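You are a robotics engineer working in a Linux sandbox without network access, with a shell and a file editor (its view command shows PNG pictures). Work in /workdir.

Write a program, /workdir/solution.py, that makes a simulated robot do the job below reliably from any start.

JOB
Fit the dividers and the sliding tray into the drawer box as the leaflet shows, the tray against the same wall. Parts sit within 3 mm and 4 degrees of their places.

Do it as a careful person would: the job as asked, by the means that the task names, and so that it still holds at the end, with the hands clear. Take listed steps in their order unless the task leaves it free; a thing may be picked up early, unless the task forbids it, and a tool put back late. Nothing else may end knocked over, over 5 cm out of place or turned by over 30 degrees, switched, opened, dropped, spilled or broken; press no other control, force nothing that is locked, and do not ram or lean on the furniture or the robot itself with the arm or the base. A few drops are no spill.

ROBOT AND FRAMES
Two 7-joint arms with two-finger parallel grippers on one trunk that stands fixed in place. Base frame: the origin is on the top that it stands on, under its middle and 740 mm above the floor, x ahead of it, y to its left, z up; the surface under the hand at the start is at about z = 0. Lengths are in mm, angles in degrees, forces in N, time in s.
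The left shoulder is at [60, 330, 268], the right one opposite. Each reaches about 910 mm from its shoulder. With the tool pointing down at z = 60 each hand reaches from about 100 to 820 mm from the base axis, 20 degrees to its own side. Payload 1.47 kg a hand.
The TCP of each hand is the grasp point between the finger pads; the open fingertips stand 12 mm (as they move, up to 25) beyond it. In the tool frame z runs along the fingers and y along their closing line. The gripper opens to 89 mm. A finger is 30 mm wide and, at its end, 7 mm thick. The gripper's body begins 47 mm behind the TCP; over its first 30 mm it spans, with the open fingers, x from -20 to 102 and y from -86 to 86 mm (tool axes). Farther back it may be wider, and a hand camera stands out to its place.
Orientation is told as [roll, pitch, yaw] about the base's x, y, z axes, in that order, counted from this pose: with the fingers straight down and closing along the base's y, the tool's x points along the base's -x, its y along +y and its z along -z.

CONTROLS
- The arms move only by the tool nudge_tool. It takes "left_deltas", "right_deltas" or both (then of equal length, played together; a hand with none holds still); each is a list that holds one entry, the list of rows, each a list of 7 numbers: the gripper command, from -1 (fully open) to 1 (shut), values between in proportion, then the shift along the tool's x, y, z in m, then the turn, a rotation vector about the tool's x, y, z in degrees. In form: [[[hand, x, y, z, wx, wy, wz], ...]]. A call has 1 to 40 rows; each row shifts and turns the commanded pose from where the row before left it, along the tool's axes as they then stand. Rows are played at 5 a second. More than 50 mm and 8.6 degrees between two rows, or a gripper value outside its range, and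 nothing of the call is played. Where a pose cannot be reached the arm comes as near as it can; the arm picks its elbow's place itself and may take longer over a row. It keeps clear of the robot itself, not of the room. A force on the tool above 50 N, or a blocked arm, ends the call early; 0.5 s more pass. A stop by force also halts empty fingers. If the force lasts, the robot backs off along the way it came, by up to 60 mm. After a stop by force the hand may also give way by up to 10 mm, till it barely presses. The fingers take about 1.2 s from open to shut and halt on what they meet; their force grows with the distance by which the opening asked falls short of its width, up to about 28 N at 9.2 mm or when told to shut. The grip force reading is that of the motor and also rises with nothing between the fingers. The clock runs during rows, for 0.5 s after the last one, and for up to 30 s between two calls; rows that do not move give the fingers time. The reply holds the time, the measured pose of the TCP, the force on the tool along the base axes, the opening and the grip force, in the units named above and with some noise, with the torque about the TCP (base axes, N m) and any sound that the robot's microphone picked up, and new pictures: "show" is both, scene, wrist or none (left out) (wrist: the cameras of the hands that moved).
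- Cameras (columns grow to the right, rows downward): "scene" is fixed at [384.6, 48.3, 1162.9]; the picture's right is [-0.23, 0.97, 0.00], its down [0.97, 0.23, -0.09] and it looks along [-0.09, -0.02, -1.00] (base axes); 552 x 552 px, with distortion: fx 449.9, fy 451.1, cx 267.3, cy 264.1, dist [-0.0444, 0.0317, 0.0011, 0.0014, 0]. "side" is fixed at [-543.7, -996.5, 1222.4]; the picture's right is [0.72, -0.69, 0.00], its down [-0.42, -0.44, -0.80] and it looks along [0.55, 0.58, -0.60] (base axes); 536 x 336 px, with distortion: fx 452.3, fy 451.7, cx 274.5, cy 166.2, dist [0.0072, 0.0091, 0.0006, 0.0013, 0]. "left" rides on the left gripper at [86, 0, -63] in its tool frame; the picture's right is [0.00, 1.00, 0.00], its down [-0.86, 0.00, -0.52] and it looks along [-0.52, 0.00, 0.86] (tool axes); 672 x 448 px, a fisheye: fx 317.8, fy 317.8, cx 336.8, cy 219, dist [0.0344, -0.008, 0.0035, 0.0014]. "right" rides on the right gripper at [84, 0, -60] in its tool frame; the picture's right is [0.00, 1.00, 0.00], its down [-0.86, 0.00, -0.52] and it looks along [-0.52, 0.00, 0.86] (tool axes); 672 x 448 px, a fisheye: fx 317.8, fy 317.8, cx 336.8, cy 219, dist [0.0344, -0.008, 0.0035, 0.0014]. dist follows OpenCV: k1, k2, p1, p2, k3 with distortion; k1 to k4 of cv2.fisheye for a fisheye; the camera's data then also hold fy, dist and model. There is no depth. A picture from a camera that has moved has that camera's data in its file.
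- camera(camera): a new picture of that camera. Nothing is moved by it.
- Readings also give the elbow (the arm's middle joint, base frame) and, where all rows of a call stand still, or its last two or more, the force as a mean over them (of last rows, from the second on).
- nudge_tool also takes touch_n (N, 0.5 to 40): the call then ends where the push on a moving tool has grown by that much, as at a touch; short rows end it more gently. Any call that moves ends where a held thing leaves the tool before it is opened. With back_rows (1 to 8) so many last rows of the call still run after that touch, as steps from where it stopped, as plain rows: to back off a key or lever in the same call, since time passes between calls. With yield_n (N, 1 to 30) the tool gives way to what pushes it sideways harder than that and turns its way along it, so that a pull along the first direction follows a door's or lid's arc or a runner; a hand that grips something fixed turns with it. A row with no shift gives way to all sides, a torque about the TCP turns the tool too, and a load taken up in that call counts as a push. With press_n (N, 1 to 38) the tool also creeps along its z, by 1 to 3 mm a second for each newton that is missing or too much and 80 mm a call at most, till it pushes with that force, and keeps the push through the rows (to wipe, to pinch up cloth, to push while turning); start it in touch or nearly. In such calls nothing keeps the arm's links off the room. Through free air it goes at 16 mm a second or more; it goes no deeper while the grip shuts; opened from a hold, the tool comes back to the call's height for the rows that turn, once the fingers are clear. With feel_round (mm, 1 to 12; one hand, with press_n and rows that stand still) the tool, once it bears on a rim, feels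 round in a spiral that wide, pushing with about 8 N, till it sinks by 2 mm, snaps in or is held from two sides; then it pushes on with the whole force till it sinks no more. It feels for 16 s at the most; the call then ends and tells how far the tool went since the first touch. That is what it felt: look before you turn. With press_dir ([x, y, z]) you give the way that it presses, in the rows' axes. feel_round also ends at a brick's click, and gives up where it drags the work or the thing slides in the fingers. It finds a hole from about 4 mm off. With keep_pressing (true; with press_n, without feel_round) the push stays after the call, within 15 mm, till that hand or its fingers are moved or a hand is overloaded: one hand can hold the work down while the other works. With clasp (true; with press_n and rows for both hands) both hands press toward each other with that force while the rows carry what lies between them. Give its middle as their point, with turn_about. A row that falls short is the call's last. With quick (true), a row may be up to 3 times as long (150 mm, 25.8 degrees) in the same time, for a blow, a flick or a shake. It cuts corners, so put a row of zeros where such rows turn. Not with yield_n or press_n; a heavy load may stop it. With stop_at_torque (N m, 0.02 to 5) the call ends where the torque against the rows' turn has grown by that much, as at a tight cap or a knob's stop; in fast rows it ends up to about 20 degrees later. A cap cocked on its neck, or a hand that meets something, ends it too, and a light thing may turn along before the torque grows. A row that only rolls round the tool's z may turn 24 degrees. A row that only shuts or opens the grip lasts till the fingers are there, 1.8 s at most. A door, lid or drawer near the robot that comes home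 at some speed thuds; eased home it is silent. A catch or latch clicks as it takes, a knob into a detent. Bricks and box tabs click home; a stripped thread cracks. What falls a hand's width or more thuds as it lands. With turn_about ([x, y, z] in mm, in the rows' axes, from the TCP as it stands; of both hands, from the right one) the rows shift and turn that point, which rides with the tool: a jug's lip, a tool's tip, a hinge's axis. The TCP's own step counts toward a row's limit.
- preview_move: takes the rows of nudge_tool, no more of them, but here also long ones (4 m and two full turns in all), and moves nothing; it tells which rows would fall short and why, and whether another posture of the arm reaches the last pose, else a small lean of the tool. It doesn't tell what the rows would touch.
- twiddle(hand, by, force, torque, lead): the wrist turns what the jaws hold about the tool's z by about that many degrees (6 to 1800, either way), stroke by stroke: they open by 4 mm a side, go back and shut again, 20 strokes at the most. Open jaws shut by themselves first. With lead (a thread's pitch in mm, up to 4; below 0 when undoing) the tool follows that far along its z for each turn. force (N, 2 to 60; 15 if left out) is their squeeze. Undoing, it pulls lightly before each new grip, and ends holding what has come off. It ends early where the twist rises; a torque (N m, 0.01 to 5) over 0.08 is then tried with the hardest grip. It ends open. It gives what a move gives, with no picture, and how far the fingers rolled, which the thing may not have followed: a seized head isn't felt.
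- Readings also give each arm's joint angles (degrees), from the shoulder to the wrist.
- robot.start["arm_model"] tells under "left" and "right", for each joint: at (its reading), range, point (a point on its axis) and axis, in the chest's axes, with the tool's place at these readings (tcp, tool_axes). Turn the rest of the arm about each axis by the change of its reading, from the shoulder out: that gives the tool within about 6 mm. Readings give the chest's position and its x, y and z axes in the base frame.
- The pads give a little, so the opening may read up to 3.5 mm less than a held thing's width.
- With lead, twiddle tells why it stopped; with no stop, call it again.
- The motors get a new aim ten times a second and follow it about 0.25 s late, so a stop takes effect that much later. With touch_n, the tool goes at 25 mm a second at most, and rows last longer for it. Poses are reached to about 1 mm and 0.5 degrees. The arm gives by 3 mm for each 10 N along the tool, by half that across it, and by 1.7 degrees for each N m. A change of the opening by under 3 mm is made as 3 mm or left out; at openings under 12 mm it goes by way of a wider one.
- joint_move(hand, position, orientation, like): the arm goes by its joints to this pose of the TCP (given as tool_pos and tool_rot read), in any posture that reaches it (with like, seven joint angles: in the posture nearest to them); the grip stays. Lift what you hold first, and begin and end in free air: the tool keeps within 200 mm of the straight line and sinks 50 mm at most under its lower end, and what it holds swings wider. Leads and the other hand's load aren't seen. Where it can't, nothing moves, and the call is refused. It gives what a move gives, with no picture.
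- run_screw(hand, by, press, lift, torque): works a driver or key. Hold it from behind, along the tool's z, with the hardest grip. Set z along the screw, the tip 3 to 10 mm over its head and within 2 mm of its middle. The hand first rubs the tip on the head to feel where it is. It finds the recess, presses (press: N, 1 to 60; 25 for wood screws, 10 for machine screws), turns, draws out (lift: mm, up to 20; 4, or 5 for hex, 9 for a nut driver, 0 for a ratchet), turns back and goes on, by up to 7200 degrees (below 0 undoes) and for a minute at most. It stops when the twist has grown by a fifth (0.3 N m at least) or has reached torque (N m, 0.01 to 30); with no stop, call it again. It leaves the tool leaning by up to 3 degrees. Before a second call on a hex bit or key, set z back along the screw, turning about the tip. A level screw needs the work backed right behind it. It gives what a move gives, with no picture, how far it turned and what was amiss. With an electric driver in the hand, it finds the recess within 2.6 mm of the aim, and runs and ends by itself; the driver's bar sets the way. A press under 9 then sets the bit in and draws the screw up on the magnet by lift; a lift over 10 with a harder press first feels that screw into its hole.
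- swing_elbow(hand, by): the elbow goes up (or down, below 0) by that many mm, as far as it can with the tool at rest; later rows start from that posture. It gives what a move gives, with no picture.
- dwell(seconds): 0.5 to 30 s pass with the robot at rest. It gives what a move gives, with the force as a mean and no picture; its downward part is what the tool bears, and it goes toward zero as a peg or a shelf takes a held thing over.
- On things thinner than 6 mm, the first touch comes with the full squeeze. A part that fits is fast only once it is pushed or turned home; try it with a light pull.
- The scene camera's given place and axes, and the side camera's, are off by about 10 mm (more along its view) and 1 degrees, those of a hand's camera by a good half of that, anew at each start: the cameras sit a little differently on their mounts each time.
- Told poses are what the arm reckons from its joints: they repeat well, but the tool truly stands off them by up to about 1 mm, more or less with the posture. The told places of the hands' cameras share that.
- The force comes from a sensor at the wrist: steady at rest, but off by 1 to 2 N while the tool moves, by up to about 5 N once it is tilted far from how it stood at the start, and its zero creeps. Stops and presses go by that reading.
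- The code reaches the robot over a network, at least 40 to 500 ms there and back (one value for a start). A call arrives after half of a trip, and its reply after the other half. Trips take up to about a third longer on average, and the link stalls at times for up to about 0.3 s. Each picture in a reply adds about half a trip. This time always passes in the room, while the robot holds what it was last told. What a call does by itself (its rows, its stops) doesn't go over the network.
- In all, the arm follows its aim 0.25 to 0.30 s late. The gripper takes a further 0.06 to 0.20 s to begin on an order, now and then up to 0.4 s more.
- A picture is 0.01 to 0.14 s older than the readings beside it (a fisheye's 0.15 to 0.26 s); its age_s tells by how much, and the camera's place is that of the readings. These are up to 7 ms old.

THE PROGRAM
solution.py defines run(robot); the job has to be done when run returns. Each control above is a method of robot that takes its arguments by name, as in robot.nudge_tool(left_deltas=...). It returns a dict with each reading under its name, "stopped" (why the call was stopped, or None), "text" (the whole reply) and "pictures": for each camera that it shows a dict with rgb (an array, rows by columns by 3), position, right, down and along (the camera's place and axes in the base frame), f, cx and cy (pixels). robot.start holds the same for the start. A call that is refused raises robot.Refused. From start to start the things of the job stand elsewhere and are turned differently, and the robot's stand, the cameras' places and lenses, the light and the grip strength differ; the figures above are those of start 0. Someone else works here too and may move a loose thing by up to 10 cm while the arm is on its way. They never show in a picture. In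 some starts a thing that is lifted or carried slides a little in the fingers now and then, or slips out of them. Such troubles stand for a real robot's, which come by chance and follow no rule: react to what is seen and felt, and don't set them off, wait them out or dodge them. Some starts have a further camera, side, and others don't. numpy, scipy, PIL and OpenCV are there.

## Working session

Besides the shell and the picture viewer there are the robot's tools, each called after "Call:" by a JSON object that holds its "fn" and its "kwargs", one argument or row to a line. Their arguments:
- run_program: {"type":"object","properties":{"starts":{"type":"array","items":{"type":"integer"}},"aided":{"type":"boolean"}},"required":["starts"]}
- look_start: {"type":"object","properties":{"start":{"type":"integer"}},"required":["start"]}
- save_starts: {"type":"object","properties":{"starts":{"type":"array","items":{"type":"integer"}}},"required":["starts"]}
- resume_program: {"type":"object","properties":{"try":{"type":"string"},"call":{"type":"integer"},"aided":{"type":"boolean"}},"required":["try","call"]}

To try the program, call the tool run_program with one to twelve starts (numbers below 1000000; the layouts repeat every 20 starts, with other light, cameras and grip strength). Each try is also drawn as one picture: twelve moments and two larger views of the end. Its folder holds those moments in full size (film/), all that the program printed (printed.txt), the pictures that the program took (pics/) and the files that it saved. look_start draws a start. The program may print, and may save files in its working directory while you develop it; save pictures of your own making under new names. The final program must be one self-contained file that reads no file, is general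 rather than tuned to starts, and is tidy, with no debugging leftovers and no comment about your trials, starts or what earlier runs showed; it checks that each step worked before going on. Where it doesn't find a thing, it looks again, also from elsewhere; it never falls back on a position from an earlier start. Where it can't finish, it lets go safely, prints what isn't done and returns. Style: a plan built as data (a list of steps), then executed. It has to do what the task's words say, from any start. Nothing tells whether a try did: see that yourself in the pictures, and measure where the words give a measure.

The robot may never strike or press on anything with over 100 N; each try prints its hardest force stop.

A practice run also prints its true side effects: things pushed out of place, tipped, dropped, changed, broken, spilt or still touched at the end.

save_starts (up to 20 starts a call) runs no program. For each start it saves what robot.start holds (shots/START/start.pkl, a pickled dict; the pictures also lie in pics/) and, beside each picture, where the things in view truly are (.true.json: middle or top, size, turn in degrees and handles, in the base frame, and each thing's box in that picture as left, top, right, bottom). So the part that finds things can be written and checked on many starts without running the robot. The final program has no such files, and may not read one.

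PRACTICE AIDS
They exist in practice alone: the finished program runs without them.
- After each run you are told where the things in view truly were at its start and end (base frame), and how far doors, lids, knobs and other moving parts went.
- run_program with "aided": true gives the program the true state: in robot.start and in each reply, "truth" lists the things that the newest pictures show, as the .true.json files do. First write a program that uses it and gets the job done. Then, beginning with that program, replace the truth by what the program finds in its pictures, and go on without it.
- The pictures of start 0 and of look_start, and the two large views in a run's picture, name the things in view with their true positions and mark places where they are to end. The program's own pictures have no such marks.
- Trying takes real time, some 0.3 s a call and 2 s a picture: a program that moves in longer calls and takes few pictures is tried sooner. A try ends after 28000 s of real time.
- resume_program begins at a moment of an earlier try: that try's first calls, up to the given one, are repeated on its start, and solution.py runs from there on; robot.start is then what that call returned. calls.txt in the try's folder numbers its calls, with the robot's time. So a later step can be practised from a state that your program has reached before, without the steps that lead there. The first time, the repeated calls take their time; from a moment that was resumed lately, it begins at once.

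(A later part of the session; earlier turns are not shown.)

```bash
cd /workdir && cat src/e_job.py src/z_dev.py; cat summ.py exp.py
```

```text
# ---------------------------------------------------------------- the job

RIM = BOARD_TOP + BOX_HEIGHT
CLEAR = RIM + 90.0
LEVEL_DOUBT = (6, 6, 0, 0, 0, 3)


def convincing(found, side=0.7, end=0.45):
    return found.side >= side and found.end >= end


class Guess:
    """Where a pair of grooves may lie, from where they were seen: along the part, and across it at
    either end. Each offer that catches on a rim rules some places out."""

    def __init__(self, part):
        self.play = np.array([part.play, 5.0 if part is TRAY else 1.0])
        draw = np.random.default_rng(0).standard_t(4, (1500, 3)) * (0.6, 0.6, 0.002 * part.length / 2)
        self.places, self.weights = draw @ [[1, 0, 0], [0, 1, 1], [0, 1, -1]], np.ones(len(draw))

    def free(self, offers, blur):
        """How likely each end is to pass its rim, per offer and place."""
        off = offers[..., None, :] - self.places
        return expit((self.play[0] - off[..., :1] * (1, -1)) / blur) * expit((self.play[1] - np.abs(off[..., 1:])) / blur)

    def caught(self, offer, bearing):
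        free = self.free(offer, 0.12)
        self.weights *= 1.03 - (free[:, 0] if bearing > 0.5 else free[:, 1] if bearing < -0.5 else free.prod(1))

    def best(self):
        offers = np.vstack([np.zeros(3), self.places[:400]])
        return offers[(self.free(offers, 0.2).prod(-1) @ self.weights).argmax()]


class Job:
    def __init__(self, robot):
        self.left, self.right = Arm(robot, "left", 1), Arm(robot, "right", -1)
        self.hosts, self.busy = {}, None

    # -- finding things

    def above_box(self, x, y, z, yaw=180.0):
        return compose(self.hosts["box"], pose_of(x, y, z, yaw=yaw))

    def use(self, arm):
        """Make room for an arm, and correct its camera's mount before its first work."""
        if self.busy is not arm:
            (self.right if arm is self.left else self.left).park()
            self.busy = arm
        if "box" not in self.hosts:
            self.find_box(arm)
        if arm.eye is None:
            self.calibrate(arm)

    def find_box(self, arm):
        for x, y, z in ((440, 0, 320), (440, 130, 320), (440, -130, 320), (360, 0, 360), (500, 0, 360)):
            view = arm.look_from(pose_of(x, y, z, yaw=180), z)
            found = locate([view], BOX_RIM, pose_of(x - 50, y, RIM), (140, 260), np.arange(-30, 31, 2),
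                           (10, 10, 8, 1, 1, 2), np.arange(-24, 25, 6), cell=2.5, blur=2.5)[0]
            log("box seen", found)  #dev
            if convincing(found, 0.65, 0.65):
                self.hosts["box"] = pose_of(*found.pose[:2], RIM, yaw=found.pose[5])
                return
        raise Trouble("the drawer box was not found")

    def calibrate(self, arm):
        side, views, sightings = arm.side, [], []
        for x, y, z, yaw in ((45, -60, 130, 180), (45, 60, 130, 180), (45, 0, 55, 180), (0, -65 * side, 55, 180 - 90 * side),
                             (-35, -65 * side, 130, 180 - 90 * side), (0, 65 * side, 110, 180 + 90 * side)):
            view = arm.look_from(self.above_box(x, y, z, yaw), RIM + z)
            found = locate([view], BOX_RIM, self.hosts["box"], (32, 32), self.hosts["box"][5] + np.arange(-3, 4),
                           (10, 10, 8, 1, 1, 2), np.arange(-24, 25, 6), cell=2.0, blur=2.0)[0]
            log("sighting", found)  #dev
            if convincing(found, 0.6, 0.6):
                views.append(view)
                sightings.append(found.pose)
        found = fit(views, BOX_RIM, self.hosts["box"], (15, 15, 0.3, 0, 0, 5), (30, 5, 3, 2), sightings) if len(views) > 3 else None
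        log("calibrated", found, arm.mount)  #dev
        if not found or not convincing(found, 0.7, 0.7):
            arm.mount[:] = 0
            del self.hosts["box"]
            raise Trouble("the box's rim was not seen well enough")
        self.hosts["box"] = at_height(found.pose, RIM)
        arm.eye, arm.pale_hue = to_local(arm.pose, view.place()), hue(views, BOX_RIM, found.pose)

    def sight_host(self, name, views):
        """Bring the pose of the box or of the tray in it up to date."""
        outline, pose = (BOX_RIM if name == "box" else TRAY_INSIDE), self.hosts[name]
        doubt = (6, 6, 1.5, 0, 0, 3)
        found = fit(views, outline, pose, doubt, (6, 4, 2))
        if not convincing(found, 0.55, 0.55):
            found = locate(views, outline, pose, (100, 100), pose[5] + np.arange(-20, 21), doubt, count=3)[0]
        log("host", name, found, found.pose - pose)  #dev
        if not convincing(found, 0.55, 0.55):
            raise Trouble(f"the {name} is not where it was")
        self.hosts[name] = at_height(found.pose, pose[2])

    def in_box(self, pose):
        return np.all(np.abs(to_local(self.hosts["box"], pose[:3])[:2]) < (BOX_DEPTH / 2, BOX_WIDTH / 2))

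    def standing_parts(self, arm, views, part, centre):
        """The poses of the upright parts of a kind that the views show beside the box."""
        outline, poses = OUTLINES[part], []
        for found in locate(views, outline, centre, (130, 170), self.hosts["box"][5] + np.arange(-30, 31),
                            (6, 6, 6, 0, 0, 3), count=3 if part is TRAY else 8):
            pale = hue(views, outline, found.pose) / arm.pale_hue
            twin = any(abs(y) < 4 and abs(x) < part.length for x, y, _ in (to_local(pose, found.pose[:3]) for pose in poses))
            log("   ", part.name, found, pale, twin)  #dev
            if convincing(found, 0.85, 0.2) and (part is TRAY or (pale > 0.86) == (part is not CROSS)) and not twin and not self.in_box(found.pose):
                poses.append(at_height(found.pose, centre[2]) if abs(found.pose[2] - centre[2]) < 4 else found.pose)
        return poses

    def find_part(self, part):
        """An arm, and the pose of a part of this kind that stands beside the box."""
        first = self.left if part in (LONG, CROSS) else self.right
        for arm, x in ((first, 60), (first, 0), (self.right if first is self.left else self.left, 60)):
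            self.use(arm)
            views = [arm.look_from(self.above_box(x, y * arm.side, 170), RIM + 170) for y in (240, 360)]
            centre = at_height(self.above_box(0, 310 * arm.side, 0), BOARD_TOP + part.height)
            poses = self.standing_parts(arm, views, part, centre)
            if poses:
                return arm, min(poses, key=lambda pose: abs(to_local(self.hosts["box"], pose[:3])[1]))
        raise Trouble(f"no {part.name} was found")

    # -- picking

    def grip_depth(self, part, grip):
        """How deep the fingers can take a part without the knuckles meeting the box."""
        if part is TRAY:
            return 24.0
        beside = abs(to_local(self.hosts["box"], grip[:3])[1]) - BOX_WIDTH / 2 - BOX_WALL
        return 13.0 if beside < 66 else 22.0

    def pick(self, arm, part, pose):
        pose = pose_of(*pose[:5], 180 + fold(pose[5], 180))
        line = pose_of(y=(TRAY.width - TRAY_SIDE) / 2 if part is TRAY else 0.0)
        thickness = TRAY_SIDE if part is TRAY else part.width
        depth = self.grip_depth(part, compose(pose, line))
        arm.grip = 1 - 2 * (thickness + (14 if depth > 15 else 8)) / FULL_GAP
        view = arm.look_from(compose(pose, line + pose_of(8 - part.length / 2 - arm.eye[0], -arm.eye[1], 55)), CLEAR)
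        found = fit([view], OUTLINES[part], pose, LEVEL_DOUBT)
        log("close", found, found.pose - pose)  #dev
        if not convincing(found, 0.7, 0.3):
            raise Trouble(f"the {part.name} is no longer where it was")
        above = compose(found.pose, line + pose_of(z=fingertip(thickness) + 7))
        arm.settle(above, 1.5, 1.0, rounds=2)
        if arm.shift(above[2] - 7 - depth - arm.pose[2], stride=5, touch=4):
            raise Trouble(f"the fingers landed on something at the {part.name}")
        arm.jaws(0, look=True)
        held = fit([arm.view()], OUTLINES[part], found.pose, (1.5 if part is SHORT else 0, 4, 0, 0, 0, 2))
        log("held", held, held.pose - found.pose, relative(arm.pose, held.pose))  #dev
        if abs(arm.gap - thickness) > 2 or held.side < 0.5:
            arm.release(arm.gap + 10)
            raise Trouble(f"the grip on the {part.name} is not right")
        arm.hold, arm.origin = relative(arm.pose, held.pose), arm.aim.copy()
        arm.shift(25, stride=8, rest=0)

    # -- fitting

    def seat(self, step):
        """The pose of a step's part when it is home."""
        floor = BOX_HEIGHT - BOX_FLOOR if step.host == "box" else TRAY.height - TRAY_FLOOR
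        height = step.part.height + (LONG.height if step.part is TRAY else 0)
        return compose(self.hosts[step.host], pose_of(*step.place[:2], height - floor, yaw=step.place[2]))

    def hand_for(self, arm, step, bottom, offset):
        """The hand's pose that has the held part over its place, with its lower edge at a height."""
        seat = self.seat(step)
        seat[5] = 180 + fold(seat[5] - 180 + 45 * arm.side, 180) - 45 * arm.side
        return compose(compose(at_height(seat, bottom + step.part.height), offset), inverse(arm.hold))

    def bearing(self, arm, part, idle):
        """Press lightly on what stopped the held part: tell where along it (-1 to 1) that bears."""
        arm.shift(-1.0, rest=3)
        force, torque = (np.array([arm.force, arm.torque]) - idle) @ axes(arm.pose[3:])
        log("bearing", force, torque)  #dev
        lever = ((arm.hold[2] - part.height) * force[0] - 1000 * torque[1]) / max(force[2], 0.5)
        return (lever - arm.hold[0]) / (part.length / 2) if force[2] > 0.5 else 0.0

    def enter(self, arm, step, offset):
        """Let the held part down past the rim; where it catches, lift it and offer it anew."""
        part, rim, guess = step.part, self.hosts[step.host][2], Guess(step.part)
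        ends = np.array([[part.length / 2, 0, -part.height], [-part.length / 2, 0, -part.height]])
        hover = rim + 14
        for _ in range(OFFERS):
            along, first, second = guess.best()
            shift = pose_of(along, (first + second) / 2, yaw=np.degrees((first - second) / part.length))
            goal = self.hand_for(arm, step, hover, offset + shift)
            arm.settle(goal, part.play / 2, 0.6, part.length / 2)
            idle = np.array([arm.force, arm.torque])
            log("offer", shift, relative(goal, arm.pose))  #dev
            if not arm.shift(rim - 10 - hover, stride=4, rest=0, touch=2.2):
                return
            seat = compose(self.hand_for(arm, step, rim, offset), arm.hold)
            off = to_local(seat, to_base(compose(arm.pose, arm.hold), ends)) - ends
            bearing = self.bearing(arm, part, idle)
            guess.caught(np.array([off[0, 0], *off[:, 1]]), bearing)
            log("SNAG", part.name, step.place, off[0, 0], off[:, 1], bearing, off[:, 2].mean())  #dev
            hover = rim + max(off[:, 2].mean(), 0) + 4
            arm.move(at_height(arm.aim, goal[2] + 16), rest=0)
        raise Trouble(f"the {part.name} would not go in")

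    def sink(self, arm, step):
        """Lower the held part till it stands; each stop at a rub lets the hand ease off sideways."""
        home = self.seat(step)[2] - arm.hold[2]
        for _ in range(8):
            before = arm.pose[2]
            arm.move(at_height(arm.aim, home - 3), stride=4, touch=4)
            log("sunk", arm.pose[2] - home)  #dev
            if arm.pose[2] < home + 1.5 or arm.pose[2] > before - 1:
                break
        if arm.pose[2] > home + 19:
            raise Trouble(f"the {step.part.name} does not go down")

    def place(self, arm, step):
        part = step.part
        offset = pose_of(y=5.0 if part is TRAY else 0.0)
        over_wall = self.hand_for(arm, step, RIM + 20, offset + pose_of(min(18 - part.length / 2 - arm.eye[0], 0)))
        self.sight_host(step.host, [arm.look_from(over_wall, over_wall[2], stride=30)])
        self.enter(arm, step, offset)
        self.sink(arm, step)
        if part is TRAY:
            arm.shift(1.5, rest=0)
            if not arm.move(compose(arm.aim, pose_of(y=-10)), stride=1, touch=3):
                raise Trouble("the tray did not meet the wall")
            arm.shift(-4, stride=1, touch=3)
        arm.release(20 if part is TRAY else 14)

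    def press_home(self, arm, step):
        """Press on a divider's top with the shut fingers, and feel that it is there and down."""
        home = self.seat(step)[2] + fingertip(0)
        arm.move(at_height(arm.aim, max(arm.aim[2] + 28, home + 8)), rest=0)
        arm.jaws(0)
        if arm.gap > 2.5:
            arm.release(14)
            return False
        touched = arm.move(at_height(arm.aim, home - 6), stride=4, touch=7)
        log("pressed", arm.pose[2] - home, touched)  #dev
        return touched and abs(arm.pose[2] - home) < 2.5

    def check_tray(self, arm, step):
        """Look from two sides whether the tray is in its place."""
        views = [arm.look_from(self.above_box(45, y, 105), RIM + 105) for y in (40, 130)]
        self.sight_host("box", views)
        seat = self.seat(step)
        found = fit(views, TRAY_INSIDE, seat, (5, 5, 3, 0, 0, 2))
        self.hosts["tray"] = at_height(found.pose, seat[2])
        miss = relative(seat, found.pose)
        log("TRAY", found, miss)  #dev
        return convincing(found) and np.hypot(*miss[:2]) < 2.5

    def put_back(self, arm):
        if arm.hold is not None:
            arm.travel(arm.origin + pose_of(z=22), arm.origin[2] + RIM + 12, stride=30)
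            arm.shift(-23, stride=4, touch=3)
            arm.release(arm.gap + 8)

    def do(self, step):
        for _ in range(ATTEMPTS):
            try:
                arm, pose = self.find_part(step.part)
                self.pick(arm, step.part, pose)
                self.place(arm, step)
                if not (self.check_tray if step.part is TRAY else self.press_home)(arm, step):
                    log("BAD", step.part.name, step.place)  #dev
                    return False
                return True
            except Trouble as trouble:
                print(f"{step.part.name}: {trouble}")
                log("TROUBLE", str(trouble))  #dev
                if isinstance(trouble, Dropped): log_drop(self, step)  #dev
                self.put_back(self.busy)
        return False


def run(robot):
    job = Job(robot)
    for number, step in enumerate(PLAN):
        log("=== step", number, step)  #dev
        if not job.do(step):
            print("Not done:", ", ".join(later.part.name for later in PLAN[number:]))
            break
    if "tray" in job.hosts: job.check_tray(job.busy, PLAN[6])  #dev
    job.busy.park()
    log_end(job)  #dev


np.set_printoptions(precision=2, suppress=True, linewidth=200)
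_LOG = open("log.txt", "w")
_BRIEF = []
def _fmt(a):
    if isinstance(a, Fit): return "%s %.2f %.2f" % (a.pose, a.side, a.end)
    if isinstance(a, float): return "%.2f" % a
    return str(a)
def log(*a, sep=" "):
    print(*map(_fmt, a), sep=sep, file=_LOG, flush=True)
    if a[0] in ("BAD",): _BRIEF.append(" ".join(map(_fmt, a)))
def log_move(arm, goal, stop):
    heard = [l for l in arm.reply["text"].split("\n") if "heard" in l]
    pics = "PIC" if arm.reply.get("pictures") else ""
    if arm.reply.get("pictures") and arm.hold is not None:
        for t in arm.reply.get("truth", []):
            if "divider" in t["name"] or "tray" in t["name"] or "box" in t["name"]:
                if np.linalg.norm(np.array(t["centre"])[:2] - arm.pose[:2]) < 70 and t["centre"][2] > 105:
                    log("TRUE held", t["name"], to_local(arm.pose, t["centre"]), "hold", arm.hold, t["yaw"], t["tilt"])
                elif "box" in t["name"] or "sliding" in t["name"]:
                    log("TRUE host", t["name"], t["centre"], t["yaw"])
    log("  .", arm.name[0], goal, "err", arm.pose - goal, "f", arm.force, arm.torque, "gap", arm.gap, "t", arm.reply["clock"], pics, (stop or "")[:90], *heard)
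def log_truth(job, arm, step):
    pass
def log_drop(job, step):
    arm = job.busy
    at = arm.pose.copy()
    log("DROP", step.part.name, at, "from", arm.origin)
    arm.grip = -1.0
    arm.move(at_height(arm.aim, 300))
    for dx, dy in ((60, -80), (60, 80)):
        arm.look_from(pose_of(380 + dx, at[1] + dy, 300, yaw=180), 300)
    for t in arm.reply.get("truth", []):
        if t["name"] == step.part.name: log("  lies", t)
def log_end(job):
    print("\n".join(_BRIEF)); print("clock", job.busy.reply["clock"])
import sys,re,glob
for d in sorted(glob.glob(f'runs/{sys.argv[1]}_start*')):
    out=d.split('start')[1]+' '
    for l in open(d+'/log.txt'):
        w=l.split()
        if l.startswith('=== step'): out+=f' |{w[2]}:'
        elif l.startswith('SNAG'): out+='S'
        elif l.startswith('sunk'): out+='v%.0f'%float(w[1])
        elif l.startswith('pressed'): out+=' p%.0f'%float(w[1])
        elif l.startswith('TROUBLE'): out+=' T(%s)'%' '.join(w[-3:])
        elif l.startswith('TRAY'): out+=' tray'+' '.join(re.findall(r'\[(.*?)\]',l)[1].split()[:3])
    print(out)
import sys
src=''.join(open(f'/workdir/src/{n}.py').read() for n in sys.argv[2:] or ['a_head','b_geom','c_vision','d_arm'])
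open('/workdir/solution.py','w').write(src+open('/workdir/src/z_dev.py').read()+open(sys.argv[1]).read())
```

View /workdir/start0/pics/000_scene.png

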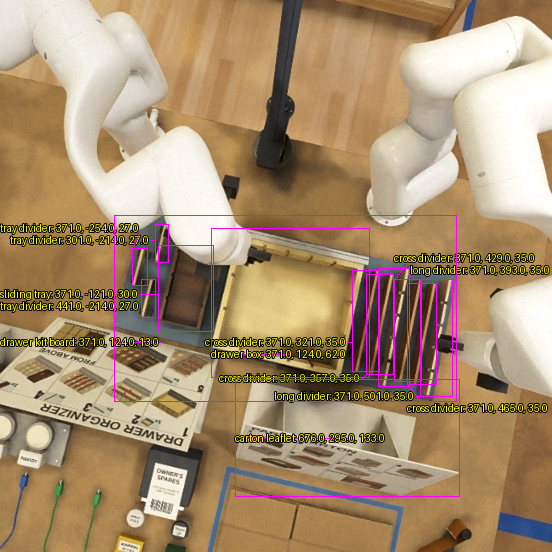

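```bash
cd /workdir && ls runs | tail -30 && python3 summ.py 011 && ls runs/011_start100 && grep -n "" runs/011_start100/log.txt | sed -n 1,140p | cut -c1-230
```

```text
006_start17
006_start18
006_start2
006_start3
006_start5
006_start7
006_start9
007_start21
007_start24
007_start26
008_start100
008_start101
008_start102
008_start103
008_start104
008_start105
008_start106
008_start107
008_start108
008_start109
008_start110
008_start111
009_start104
010_start104
011_start101
011_start105
011_start107
011_start109
011_start110
011_start111
101  |0:Sv-0 p-1 |1:SSSSSSv-0 p-0 |2: T(the cross divider) T(the cross divider)v42v21v21 T(not go down) T(hand was stopped) T(the cross divider) T(the cross divider)
105  |0:v-0 p-1 |1:SSSSSSSSSS T(not go in)SSSSSSSSSS T(not go in)SSv0 p-1 |2: T(the cross divider) T(the cross divider)v-0 p-1 |3:v-0 p-1 |4:v0 p-1 |5:v21v21 T(not go down)v0 p-1 |6: T(the sliding tray)v0 tray0.58 -0.41 0.3 |7:Sv0 p-1 |8:Sv-0 p-1 |9:SSSSSSSSSS T(not go in)SSSSSSSSSS T(not go in)SSSSSSv-0 p-1 tray2.86 -3.02 0.64
107  |0:Sv0 p-1 |1:SSSSSSv-0 p-1 |2: T(the cross divider) T(the cross divider) T(the cross divider) T(the cross divider) T(the cross divider) T(the cross divider)
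109  |0:SSSSSSSSSS T(not go in)v-0 p-1 |1:SSSSSSSSSS T(not go in)SSSSv-0 p-1 |2:SSSSSv20v19v-0 p-1 |3:Sv20v0 p-1 |4:Sv0 p-1 |5:v0 p-1 |6:v1 tray0.4 -0.46 0.74 |7:SSSSSSSSSS T(not go in)Sv0 p-1 |8:SSSSSSSSSS T(not go in)SSSSv0 p-1 |9:SSSv0 p-1 tray-1.92 2.97 0.74
110  |0:SSSSSSSv0 p-1 |1:SSSSSSSv0 p-1 |2: T(the cross divider) T(the cross divider) T(the cross divider)v21v20v-0 p-1 |3:v20v-0 p-1 |4:SSSSSSSSv0 p-1 |5:Sv-0 p-1 |6: T(where it was) T(where it was) T(where it was)v0 tray1.31 -0.15 0.21 |7:SSSSv0 p-0 |8:Sv-0 p-0 |9:SSSSSv-0 p-0 tray1.91 -3.58 0.22
111  |0:SSSSSSSv-0 p-1 |1:SSSv4v4 p-1 |2: T(the cross divider) T(the cross divider) T(the cross divider) T(the cross divider) T(the cross divider) T(the cross divider)ls: cannot access 'runs/011_start100': No such file or directory
```

```bash
cd /workdir && sed -n '/=== step 0/,/=== step 2/p' runs/011_start110/log.txt | grep -v "^sighting\|^    " | cut -c1-250 | sed -n 20,150p
```

```text
  . l [370.76 242.55  88.94   0.     0.   180.62] err [ 0.54 -0.35 -0.44  0.    0.1  -0.12] f [ 0.3 -0.5 -0.2] [0.08 0.06 0.01] gap 20.00 t 46.80  
  . l [371.03 242.38  60.16   0.     0.05 180.56] err [ 0.47  0.22 -0.06  0.   -0.05 -0.06] f [ 0.  -0.3  0. ] [0.05 0.01 0.02] gap 20.00 t 49.00  
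  . l [371.26 242.49  60.13   0.     0.03 180.53] err [ 0.24  0.31 -0.13 -0.1  -0.03 -0.23] f [ 0.3  0.8 -0.1] [ 0.09  0.03 -0.07] gap 6.00 t 51.00 PIC 
held [370.76 242.51  57.     0.     0.   180.44] 1.00 0.00 [ 0.   -0.04  0.    0.    0.   -0.18] [ 0.75  0.29 -3.    0.1  -0.    0.14]
  . l [371.38 242.64  85.07  -0.05   0.01 180.41] err [ 0.32  0.26  0.33  0.05 -0.01  0.09] f [ 0.1 -0.1 -0.9] [ 0.02  0.03 -0.01] gap 6.00 t 52.60  
  . l [371.54 242.77 172.    -0.03   0.01 180.46] err [-0.74 -0.17 -0.7   0.03 -0.01  0.04] f [ 0.4 -0.4 -0.6] [ 0.06  0.05 -0.01] gap 6.00 t 54.00  
TRUE held long divider [  0.8   -0.33 -25.6 ] hold [ 0.75  0.29 -3.    0.1  -0.    0.14] -90.00 1
TRUE host sliding tray [371.0, -271.0, 30.0] -90.00
TRUE host drawer box [371.0, -26.0, 62.0] -90.00
  . l [342.11 -67.33 172.    -0.1    0.    90.13] err [ 0.29 -0.47 -0.4  -0.5   0.   -0.03] f [ 0.1 -0.1 -0.6] [0.02 0.01 0.01] gap 6.00 t 57.60 PIC 
host box [381.24 -25.77 104.06   0.     0.     0.35] 0.98 1.00 [-0.39  0.55  0.06  0.    0.    0.08]
  . l [341.53 -26.76 166.    -0.1    0.    90.21] err [-0.13 -0.34 -0.7   0.2  -0.   -0.11] f [ 0.2 -0.1 -0.5] [ 0.02  0.02 -0.01] gap 6.00 t 59.10  
offer [0. 0. 0. 0. 0. 0.] [-0.34  0.13 -0.7   0.2   0.   -0.11]
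  . l [341.46 -26.93 141.65  -0.     0.    90.16] err [-0.46  0.03  9.05  0.2  -0.   -0.16] f [-0.5 -0.5 -0.8] [ 0.03  0.05 -0.09] gap 6.00 t 61.00  stopped in row 6 (left hand): the force on the tool changed by as much as was asked; the c
  . l [341.  -26.9 149.7   0.2   0.   90. ] err [ 0.   0.5 -0.5  0.   0.   0.1] f [-0.3  0.1 -0.5] [ 0.07  0.08 -0.09] gap 6.00 t 62.60  
bearing [ 0.2  0.5 -0. ] [ 0.06 -0.05 -0.08]
SNAG long divider (-40.0, 0.0, 90.0) -0.14 [0.25 1.31] 0.00 -1.30
  . l [341.   -26.65 182.     0.2    0.    90.05] err [ 0.4  -0.05  0.5  -0.1   0.1   0.05] f [-0.1 -0.3 -0.3] [ 0.03 -0.02  0.01] gap 6.00 t 63.50  
  . l [341.73 -26.66 156.    -0.1    0.    90.28] err [ 0.57  0.06 -0.2  -0.1   0.1   0.12] f [ 0.1 -0.1 -0.6] [0.02 0.02 0.  ] gap 6.00 t 64.70  
  . l [342.01 -26.63 167.9   -0.15   0.05  90.34] err [-0.41  0.63  0.5  -0.05 -0.05  0.06] f [ 0.  -0.2 -0.6] [0.03 0.   0.  ] gap 6.00 t 65.70  
  . l [341.73 -26.66 156.    -0.1    0.    90.28] err [ 0.57 -0.04  0.   -0.1   0.1   0.12] f [ 0.   0.  -0.6] [0.   0.01 0.  ] gap 6.00 t 66.90  
  . l [342.01 -26.68 168.    -0.15   0.05  90.34] err [ 0.19 -0.02 -0.2  -0.05 -0.05  0.06] f [ 0.  -0.3 -0.7] [ 0.03  0.   -0.02] gap 6.00 t 67.90  
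  . l [341.73 -26.66 156.    -0.1    0.    90.28] err [ 0.27  0.46 -0.3  -0.1   0.    0.12] f [ 0.3 -0.2 -0.4] [0.03 0.03 0.01] gap 6.00 t 69.00  
offer [ 0.1  -0.2   0.    0.    0.    0.07] [ 0.45 -0.28 -0.3  -0.1  -0.    0.12]
  . l [341.86 -26.43 141.85  -0.15   0.    90.34] err [-0.16 -1.07  9.85 -0.05  0.    0.06] f [ 0.1 -0.2 -0.4] [ 0.02  0.01 -0.01] gap 6.00 t 70.40  stopped in row 3 (left hand): the force on the tool changed by as much as was asked; the c
  . l [341.7 -27.5 150.7  -0.2   0.   90.4] err [-0.1  0.6  0.4  0.   0.   0. ] f [ 0.  -0.2 -0.6] [ 0.04  0.   -0.01] gap 6.00 t 72.00  
bearing [ 0.   0.3 -0.2] [-0.03 -0.01 -0.02]
SNAG long divider (-40.0, 0.0, 90.0) -0.74 [ 0.23 -0.72] 0.00 -0.30
  . l [341.65 -27.2  172.    -0.2    0.    90.4 ] err [-0.45  0.8  -0.2   0.    0.    0.  ] f [ 0.1 -0.2 -0.5] [ 0.02  0.01 -0.01] gap 6.00 t 73.00  
  . l [341.68 -26.31 156.    -0.1    0.    90.25] err [ 0.52  0.21 -0.1  -0.1   0.    0.15] f [-0.1 -0.3 -0.7] [ 0.05 -0.01  0.  ] gap 6.00 t 74.20  
  . l [341.94 -26.2  167.95  -0.15   0.    90.33] err [-0.14  0.1   0.75  0.15  0.   -0.03] f [ 0.1 -0.2 -0.3] [0.02 0.02 0.  ] gap 6.00 t 75.20  
  . l [341.68 -26.31 156.    -0.1    0.    90.25] err [ 0.42  0.01 -0.4   0.1  -0.1   0.15] f [ 0.  -0.3 -0.3] [0.03 0.   0.  ] gap 6.00 t 76.40  
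  . l [341.89 -26.3  167.8   -0.05  -0.05  90.33] err [-0.59 -0.1  -0.4   0.05 -0.05 -0.03] f [-0.2 -0.2 -0.6] [ 0.04 -0.03  0.01] gap 6.00 t 77.50  
  . l [341.68 -26.31 156.    -0.1    0.    90.25] err [-0.28 -0.19 -0.5   0.1   0.   -0.35] f [ 0.  -0.2 -0.4] [0.02 0.01 0.  ] gap 6.00 t 78.70  
  . l [341.54 -26.4  167.75  -0.05   0.    90.08] err [ 0.16 -0.3   0.55  0.05  0.   -0.28] f [ 0.1 -0.3 -0.7] [0.06 0.03 0.  ] gap 6.00 t 79.60  
  . l [341.68 -26.31 156.    -0.1    0.    90.25] err [-0.28 -0.09  0.2   0.1   0.    0.15] f [-0.1 -0.2 -0.4] [0.04 0.   0.01] gap 6.00 t 80.80  
offer [ 0.45 -0.15  0.    0.    0.    0.04] [-0.09  0.28  0.2   0.1  -0.    0.15]
  . l [341.54 -26.35 142.1   -0.05   0.    90.33] err [ 0.26 -0.15  8.8   0.05  0.1   0.07] f [0.3 0.2 0.2] [-0.07  0.02  0.01] gap 6.00 t 82.20  stopped in row 3 (left hand): the force on the tool changed by as much as was asked; the c
  . l [341.8 -26.5 149.9   0.    0.1  90.4] err [ 0.  -0.1  1.   0.   0.   0. ] f [ 0.3  0.1 -0.1] [-0.06  0.02  0.01] gap 6.00 t 83.70  
bearing [ 0.3 -0.4  0.3] [0.02 0.1  0.  ]
SNAG long divider (-40.0, 0.0, 90.0) 0.17 [ 0.29 -0.66] 0.00 -1.10
  . l [341.8  -26.55 172.     0.     0.1   90.4 ] err [ 0.   -0.15 -0.8   0.   -0.1  -0.1 ] f [ 0.2 -0.6 -0.3] [0.08 0.03 0.  ] gap 6.00 t 84.70  
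  . l [342.09 -26.41 156.    -0.1    0.    90.15] err [ 0.11  0.51 -0.1   0.1   0.    0.25] f [ 0.2 -0.1 -0.4] [0.01 0.03 0.  ] gap 6.00 t 86.00  
  . l [342.15 -26.15 167.95  -0.05   0.    90.27] err [0.45 0.15 0.35 0.05 0.   0.03] f [ 0.  -0.2 -0.5] [0.04 0.01 0.  ] gap 6.00 t 86.90  
  . l [342.09 -26.41 156.    -0.1    0.    90.15] err [-0.69 -0.39  0.   -0.3  -0.2  -0.35] f [ 0.1 -0.3 -0.4] [0.06 0.02 0.  ] gap 6.00 t 88.20  
  . l [341.75 -26.6  168.    -0.25  -0.1   89.97] err [ 0.05  0.    0.4  -0.15 -0.2  -0.17] f [ 0.3 -0.2 -0.7] [0.04 0.05 0.  ] gap 6.00 t 89.10  
  . l [342.09 -26.41 156.    -0.1    0.    90.15] err [ 0.11  0.51 -0.5   0.    0.1   0.25] f [ 0.1 -0.2 -0.4] [0.03 0.02 0.01] gap 6.00 t 90.30  
  . l [342.15 -26.15 167.75  -0.1    0.05  90.27] err [0.25 0.25 0.15 0.   0.05 0.03] f [-0.1 -0.2 -0.5] [ 0.04 -0.01  0.01] gap 6.00 t 91.20  
  . l [342.09 -26.41 156.    -0.1    0.    90.15] err [ 0.01 -0.69  0.1   0.    0.1   0.25] f [ 0.1 -0.1 -0.3] [0.02 0.02 0.  ] gap 6.00 t 92.40  
offer [ 0.35 -0.57  0.    0.    0.   -0.06] [-0.69 -0.01  0.1  -0.    0.1   0.25]
  . l [342.1  -26.75 142.05  -0.1    0.05  90.27] err [-0.4  -0.45  9.05  0.    0.05  0.03] f [ 0.3 -0.1 -0.4] [0.02 0.05 0.  ] gap 6.00 t 93.80  stopped in row 3 (left hand): the force on the tool changed by as much as was asked; the c
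  . l [341.7 -27.2 150.1  -0.1   0.1  90.3] err [ 0.1 -0.1  1.1  0.   0.   0.1] f [ 0.1  0.1 -0.5] [0.   0.06 0.03] gap 6.00 t 95.40  
bearing [ 0.2 -0.  -0.2] [0.04 0.02 0.03]
SNAG long divider (-40.0, 0.0, 90.0) -0.53 [ 0.06 -0.39] 0.00 -0.90
  . l [341.75 -27.25 172.    -0.1    0.1   90.35] err [ 0.15  0.55 -0.8   0.    0.   -0.05] f [ 0.6 -0.2 -0.8] [0.01 0.1  0.  ] gap 6.00 t 96.30  
  . l [342.48 -26.39 156.    -0.1    0.    90.13] err [ 0.42 -0.01  0.    0.    0.2  -0.23] f [ 0.1  0.  -0.5] [0.01 0.01 0.  ] gap 6.00 t 97.50  
  . l [342.69 -26.39 168.    -0.1    0.1   90.02] err [-0.09  0.59  0.9   0.    0.1  -0.22] f [ 0.  -0.2 -0.5] [ 0.03 -0.01  0.  ] gap 6.00 t 98.50  
  . l [342.48 -26.39 156.    -0.1    0.    90.13] err [-0.28 -0.41 -0.3   0.2  -0.1   0.17] f [-0.2  0.3 -0.4] [-0.02 -0.04  0.01] gap 6.00 t 99.80  
  . l [342.34 -26.59 167.85  -0.    -0.05  90.22] err [ 0.26  0.19  0.15  0.1  -0.05  0.08] f [ 0.5 -0.1 -0.4] [0.01 0.07 0.  ] gap 6.00 t 100.80  
  . l [342.48 -26.39 156.    -0.1    0.    90.13] err [-0.48  0.19 -0.3  -0.1   0.1  -0.33] f [ 0.2 -0.1 -0.4] [0.04 0.03 0.  ] gap 6.00 t 102.00  
  . l [342.24 -26.29 167.85  -0.15   0.05  89.97] err [ 0.36 -0.31 -0.25 -0.05  0.05 -0.17] f [ 0.3 -0.2 -0.7] [ 0.04  0.04 -0.01] gap 6.00 t 103.00  
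  . l [342.48 -26.39 156.    -0.1    0.    90.13] err [-0.58 -0.01 -0.1  -0.1   0.1   0.17] f [ 0.  -0.1 -0.5] [ 0.02  0.   -0.01] gap 6.00 t 104.20  
offer [ 0.37 -0.95  0.    0.    0.   -0.08] [-0.01  0.58 -0.1  -0.1   0.1   0.17]
  . l [342.19 -26.39 141.95  -0.15   0.05  90.22] err [-0.29 -0.51  8.35  0.05  0.05  0.18] f [-0.2 -0.1 -0.6] [0.01 0.02 0.04] gap 6.00 t 105.70  stopped in row 4 (left hand): the force on the tool changed by as much as was asked; the c
  . l [341.9 -26.9 149.3  -0.1   0.1  90.4] err [0.4 0.5 0.8 0.1 0.  0. ] f [-0.8  0.1  0.5] [-0.29  0.04  0.21] gap 6.00 t 107.30  
bearing [0.2 0.8 1. ] [0.04 0.31 0.22]
SNAG long divider (-40.0, 0.0, 90.0) -0.23 [ 0.11 -0.84] -2.22 -1.70
  . l [342.1  -26.65 172.    -0.05   0.1   90.4 ] err [ 0.5   0.35 -0.2  -0.05 -0.5  -0.4 ] f [-0.2  0.1 -0.7] [-0.02 -0.04  0.01] gap 6.00 t 108.30  
  . l [341.02 -25.91 156.    -0.1    0.    90.21] err [-0.02 -0.49 -0.3  -0.4  -0.1   0.29] f [ 0.2 -0.1 -0.3] [0.02 0.01 0.  ] gap 6.00 t 109.50  
  . l [341.01 -26.15 167.85  -0.3   -0.05  90.36] err [-0.61  0.45 -0.15 -0.2  -0.05  0.14] f [ 0.4  0.4 -0.8] [-0.05  0.05 -0.01] gap 6.00 t 110.50  
  . l [341.02 -25.91 156.    -0.1    0.    90.21] err [ 0.28  0.11 -0.7   0.1   0.   -0.21] f [-0.1  0.  -0.4] [ 0.   -0.01  0.  ] gap 6.00 t 111.70  
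  . l [341.16 -25.85 167.65  -0.05   0.    90.11] err [ 0.24  0.15  0.25  0.05  0.1  -0.11] f [ 0.   0.  -0.8] [ 0.01 -0.01  0.  ] gap 6.00 t 112.60  
  . l [341.02 -25.91 156.    -0.1    0.    90.21] err [ 0.18  0.41 -0.5   0.1   0.   -0.21] f [-0.1 -0.1 -0.3] [ 0.03 -0.02  0.01] gap 6.00 t 113.80  
  . l [341.11 -25.7  167.75  -0.05   0.    90.11] err [-0.11  0.4   0.45  0.05  0.1  -0.11] f [ 0.3  0.1 -0.5] [-0.02  0.05 -0.01] gap 6.00 t 114.80  
  . l [341.02 -25.91 156.    -0.1    0.    90.21] err [ 0.28 -0.29  0.    0.1   0.1   0.29] f [ 0.1 -0.3 -0.5] [0.05 0.02 0.  ] gap 6.00 t 115.90  
offer [0.86 0.5  0.   0.   0.   0.  ] [-0.3  -0.28 -0.    0.1   0.1   0.29]
  . l [341.16 -26.05 142.    -0.05   0.05  90.36] err [ 0.04 -0.85  7.4   0.05  0.05  0.04] f [0. 0. 0.] [-0.06  0.03 -0.04] gap 6.00 t 117.50  stopped in row 4 (left hand): the force on the tool changed by as much as was asked; the c
  . l [341.2 -26.9 148.4   0.    0.1  90.4] err [-0.4 -0.1  0.3  0.   0.2 -0.1] f [-0.2 -0.5  0.4] [-0.12  0.06 -0.13] gap 6.00 t 119.20  
bearing [-0.2  0.3  0.9] [ 0.04  0.17 -0.13]
SNAG long divider (-40.0, 0.0, 90.0) -0.23 [ 0.89 -0.06] -1.24 -2.60
  . l [341.   -26.95 172.     0.     0.2   90.35] err [-0.2   0.95 -0.7   0.   -0.1   0.15] f [-0.1  0.1  0. ] [-0.03 -0.02  0.01] gap 6.00 t 120.20  
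  . l [341.4  -25.43 156.    -0.1    0.    90.13] err [-0.3  -0.17 -0.1  -0.3  -0.3  -0.13] f [-0.1  0.  -0.4] [ 0.01 -0.02  0.01] gap 6.00 t 121.30  
  . l [341.25 -25.51 167.95  -0.25  -0.15  90.06] err [ 0.35  0.11 -0.55 -0.15 -0.15 -0.06] f [ 0.   0.1 -0.4] [-0.01  0.   -0.01] gap 6.00 t 122.30  
  . l [341.4  -25.43 156.    -0.1    0.    90.13] err [ 0.2   0.13  0.1   0.1   0.1  -0.13] f [ 0.5  0.  -0.4] [0.   0.09 0.01] gap 6.00 t 123.50  
offer [ 1.33  0.12  0.    0.    0.   -0.08] [ 0.13 -0.2   0.1   0.1   0.1  -0.13]
  . l [341.5  -25.36 142.05  -0.05   0.05  90.06] err [ 0.1  -0.14 10.15  0.05  0.05  0.04] f [ 0.1  0.  -0.8] [-0.02  0.11  0.06] gap 6.00 t 124.80  stopped in row 3 (left hand): the force on the tool changed by as much as was asked; the c
  . l [341.6 -25.5 151.2   0.    0.1  90.1] err [-0.1 -0.1  0.8  0.   0.   0. ] f [-0.2 -0.1 -0.4] [0.01 0.08 0.07] gap 6.00 t 126.30  
bearing [-0.1  0.7 -0. ] [-0.01 -0.01  0.06]
SNAG long divider (-40.0, 0.0, 90.0) 1.17 [-0.28  0.28] 0.00 0.20
  . l [341.55 -25.55 172.     0.     0.1   90.1 ] err [ 0.25  0.35 -0.2   0.    0.   -0.1 ] f [ 0.   0.  -0.4] [0. 0. 0.] gap 6.00 t 127.30  
  . l [340.19 -26.47 156.2   -0.1    0.    90.24] err [-0.39 -0.13 -0.4   0.    0.1   0.26] f [ 0.  -0.1 -0.4] [0.   0.01 0.  ] gap 6.00 t 128.50  
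  . l [339.99 -26.53 168.    -0.1    0.05  90.37] err [-0.19 -0.27  0.2   0.    0.15  0.13] f [ 0.3  0.  -0.6] [-0.01  0.04  0.  ] gap 6.00 t 129.50  
  . l [340.19 -26.47 156.2   -0.1    0.    90.24] err [ 0.21  0.87  0.5   0.2  -0.1  -0.24] f [ 0.1  0.2 -0.6] [-0.01  0.01 -0.01] gap 6.00 t 130.60  
  . l [340.29 -26.03 168.45  -0.    -0.05  90.12] err [ 0.51  0.03 -0.05  0.1  -0.05 -0.12] f [ 0.2 -0.1 -0.5] [0.01 0.04 0.  ] gap 6.00 t 131.60  
  . l [340.19 -26.47 156.2   -0.1    0.    90.24] err [-0.69  0.17  0.   -0.1  -0.1  -0.04] f [-0.1  0.  -0.6] [ 0.   -0.01  0.  ] gap 6.00 t 132.80  
  . l [339.84 -26.38 168.2   -0.15  -0.05  90.22] err [ 0.36 -0.02 -0.1  -0.05 -0.05 -0.02] f [ 0.3  0.1 -0.5] [0.   0.06 0.  ] gap 6.00 t 133.70  
  . l [340.19 -26.47 156.2   -0.1    0.    90.24] err [ 0.01  0.17 -0.6  -0.1  -0.1  -0.04] f [ 0.2  0.  -0.4] [0.01 0.04 0.01] gap 6.00 t 134.90  
offer [0.3  1.34 0.   0.   0.   0.03] [ 0.17 -0.01 -0.6  -0.1  -0.1  -0.04]
  . l [340.19 -26.38 141.7   -0.15  -0.05  90.22] err [ 0.21 -0.52  0.7  -0.15 -0.05 -0.12] f [ 0.4  0.  -0.5] [-0.01  0.01 -0.04] gap 6.00 t 136.50  
  . l [340.3  -26.64  65.    -0.23  -0.07  90.16] err [ 0.3  -0.56  3.    0.03 -0.43 -0.06] f [0.3 0.  0.8] [-0.03  0.06  0.01] gap 6.00 t 141.50  stopped in row 21 (left hand): the force on the tool changed by as much as was asked; the 
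sunk 0.00
  . l [340.6 -27.2  68.   -0.2  -0.5  90.1] err [0. 0. 0. 0. 0. 0.] f [0.  0.  0.2] [0.01 0.01 0.  ] gap 14.00 t 143.20  
  . l [340.6 -27.2  98.   -0.2  -0.5  90.1] err [-0.3  0.2 -0.2 -0.1  0.1  0. ] f [ 0.   0.  -0.2] [ 0.01  0.01 -0.02] gap 14.00 t 144.20  
  . l [340.45 -27.1   97.9   -0.25  -0.45  90.1 ] err [-0.05  0.    0.1   0.05  0.05  0.  ] f [ 0.  -0.2 -0.2] [ 0.03 -0.01 -0.01] gap 0.00 t 146.00  
  . l [340.43 -27.1   84.    -0.23  -0.43  90.1 ] err [ 0.07 -0.1   5.4   0.02  0.03  0.  ] f [0.1 0.1 0.9] [0.01 0.05 0.  ] gap 0.00 t 147.60  stopped in row 5 (left hand): the force on the tool changed by as much as was asked; the c
pressed -0.60 True
=== step 1 Step(part=Part(name='long divider', length=288.0, width=6.0, height=45.0, play=1.0), host='box', place=(40.0, 0.0, 90.0))
  . l [340.5 -27.2 274.   -0.2  -0.4  90.1] err [-0.8  0.1  0.  -0.1  0.1  0. ] f [0.3 0.2 0. ] [-0.02  0.05  0.  ] gap 0.00 t 149.40  
  . l [439.78 214.59 274.     0.     0.   180.35] err [-0.08  0.31  0.5  -0.1  -0.1   0.25] f [0. 0. 0.] [0.   0.01 0.01] gap 0.00 t 152.90 PIC 
  . l [439.05 334.59 274.     0.     0.   180.35] err [-0.15 -0.49  0.    0.1   0.   -0.15] f [ 0.1 -0.1  0.2] [0.01 0.03 0.01] gap 0.00 t 154.80 PIC 
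  . l [421.45 352.72 194.     0.     0.   180.18] err [ 0.65  0.38  0.2   0.2  -0.1   0.02] f [0.  0.1 0.4] [-0.02  0.03  0.01] gap 20.00 t 156.80  
  . l [421.45 352.72 112.     0.     0.   180.18] err [-0.15  1.28 -0.4  -0.3   0.1   0.02] f [0.2 0.  0.1] [0.   0.02 0.01] gap 20.00 t 158.60 PIC 
close [370.81 350.62  57.     0.     0.   180.23] 1.00 1.00 [-0.57  0.    0.    0.    0.    0.04]
  . l [370.81 350.62  88.94   0.     0.   180.23] err [ 0.69 -0.02 -0.04 -0.3   0.2  -0.03] f [0.3 0.1 0.2] [-0.02  0.06  0.  ] gap 20.00 t 160.00  
  . l [371.16 350.61  59.96  -0.15   0.1  180.21] err [ 0.04  0.19  0.24 -0.15  0.   -0.01] f [0.3 0.2 0.1] [-0.02  0.05  0.01] gap 20.00 t 162.20  
  . l [371.18 350.7   60.08  -0.22   0.1  180.21] err [-0.08 -0.    0.12 -0.08  0.   -0.01] f [0. 0. 0.] [ 0.   -0.01 -0.02] gap 6.00 t 164.20 PIC 
held [370.81 350.49  57.     0.     0.   180.35] 1.00 0.00 [ 0.   -0.13  0.    0.    0.    0.12] [ 0.3   0.23 -3.2   0.3  -0.1   0.15]
  . l [371.14 350.7   85.14  -0.26   0.1  180.2 ] err [ 0.06 -0.    0.06 -0.04  0.1  -0.  ] f [-0.1  0.2 -0.5] [-0.02  0.    0.01] gap 6.00 t 165.90  
  . l [371.17 350.7  172.2   -0.28   0.15 180.2 ] err [-0.27  0.3   0.3   0.08  0.05 -0.  ] f [ 0.   0.3 -0.4] [-0.05 -0.01  0.  ] gap 6.00 t 167.20  
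TRUE held long divider [  1.12  -0.07 -25.89] hold [ 0.3   0.23 -3.2   0.3  -0.1   0.15] -90.00 0
TRUE host sliding tray [371.0, -271.0, 30.0] -90.00
TRUE host drawer box [371.0, -26.0, 62.0] -90.00
  . l [421.69 -65.89 172.2   -0.3    0.1   90.2 ] err [ 0.11 -0.01  0.7   0.    0.4   0.1 ] f [ 0.   0.1 -0.4] [-0.01 -0.01  0.02] gap 6.00 t 171.20 PIC 
host box [381.51 -26.45 104.32   0.     0.     0.29] 0.98 0.96 [ 0.27 -0.68  0.32  0.    0.   -0.05]
  . l [421.72 -26.54 166.2   -0.3    0.1   90.14] err [-0.12 -0.56  0.3   0.1   0.2  -0.04] f [ 0.1  0.2 -0.7] [-0.03  0.02 -0.01] gap 6.00 t 172.50  
  . l [421.66 -26.82 178.35  -0.25   0.2   90.12] err [ 0.44  0.82  0.45  0.15  0.1  -0.02] f [ 0.3  0.1 -0.8] [-0.02  0.03  0.  ] gap 6.00 t 173.50  
  . l [421.72 -26.54 166.2   -0.3    0.1   90.14] err [-0.42  0.14 -0.6  -0.2  -0.3  -0.04] f [ 0.2  0.2 -0.6] [-0.03  0.01  0.01] gap 6.00 t 174.60  
offer [0. 0. 0. 0. 0. 0.] [ 0.14  0.42 -0.6  -0.2  -0.3  -0.04]
  . l [421.51 -26.47 141.9   -0.4   -0.05  90.12] err [ 0.79 -0.33 10.9  -0.1  -0.05 -0.02] f [ 0.1  0.2 -0.4] [-0.04  0.01  0.01] gap 6.00 t 176.40  stopped in row 5 (left hand): the force on the tool changed by as much as was asked; the c
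  . l [422.3 -26.8 151.8  -0.5  -0.1  90.1] err [-0.1 -0.2  0.4  0.   0.2  0. ] f [0.1 0.  0.5] [-0.17 -0.02  0.01] gap 6.00 t 178.00  
bearing [-0.2   0.09  1.1 ] [-0.03  0.14  0.  ]
```

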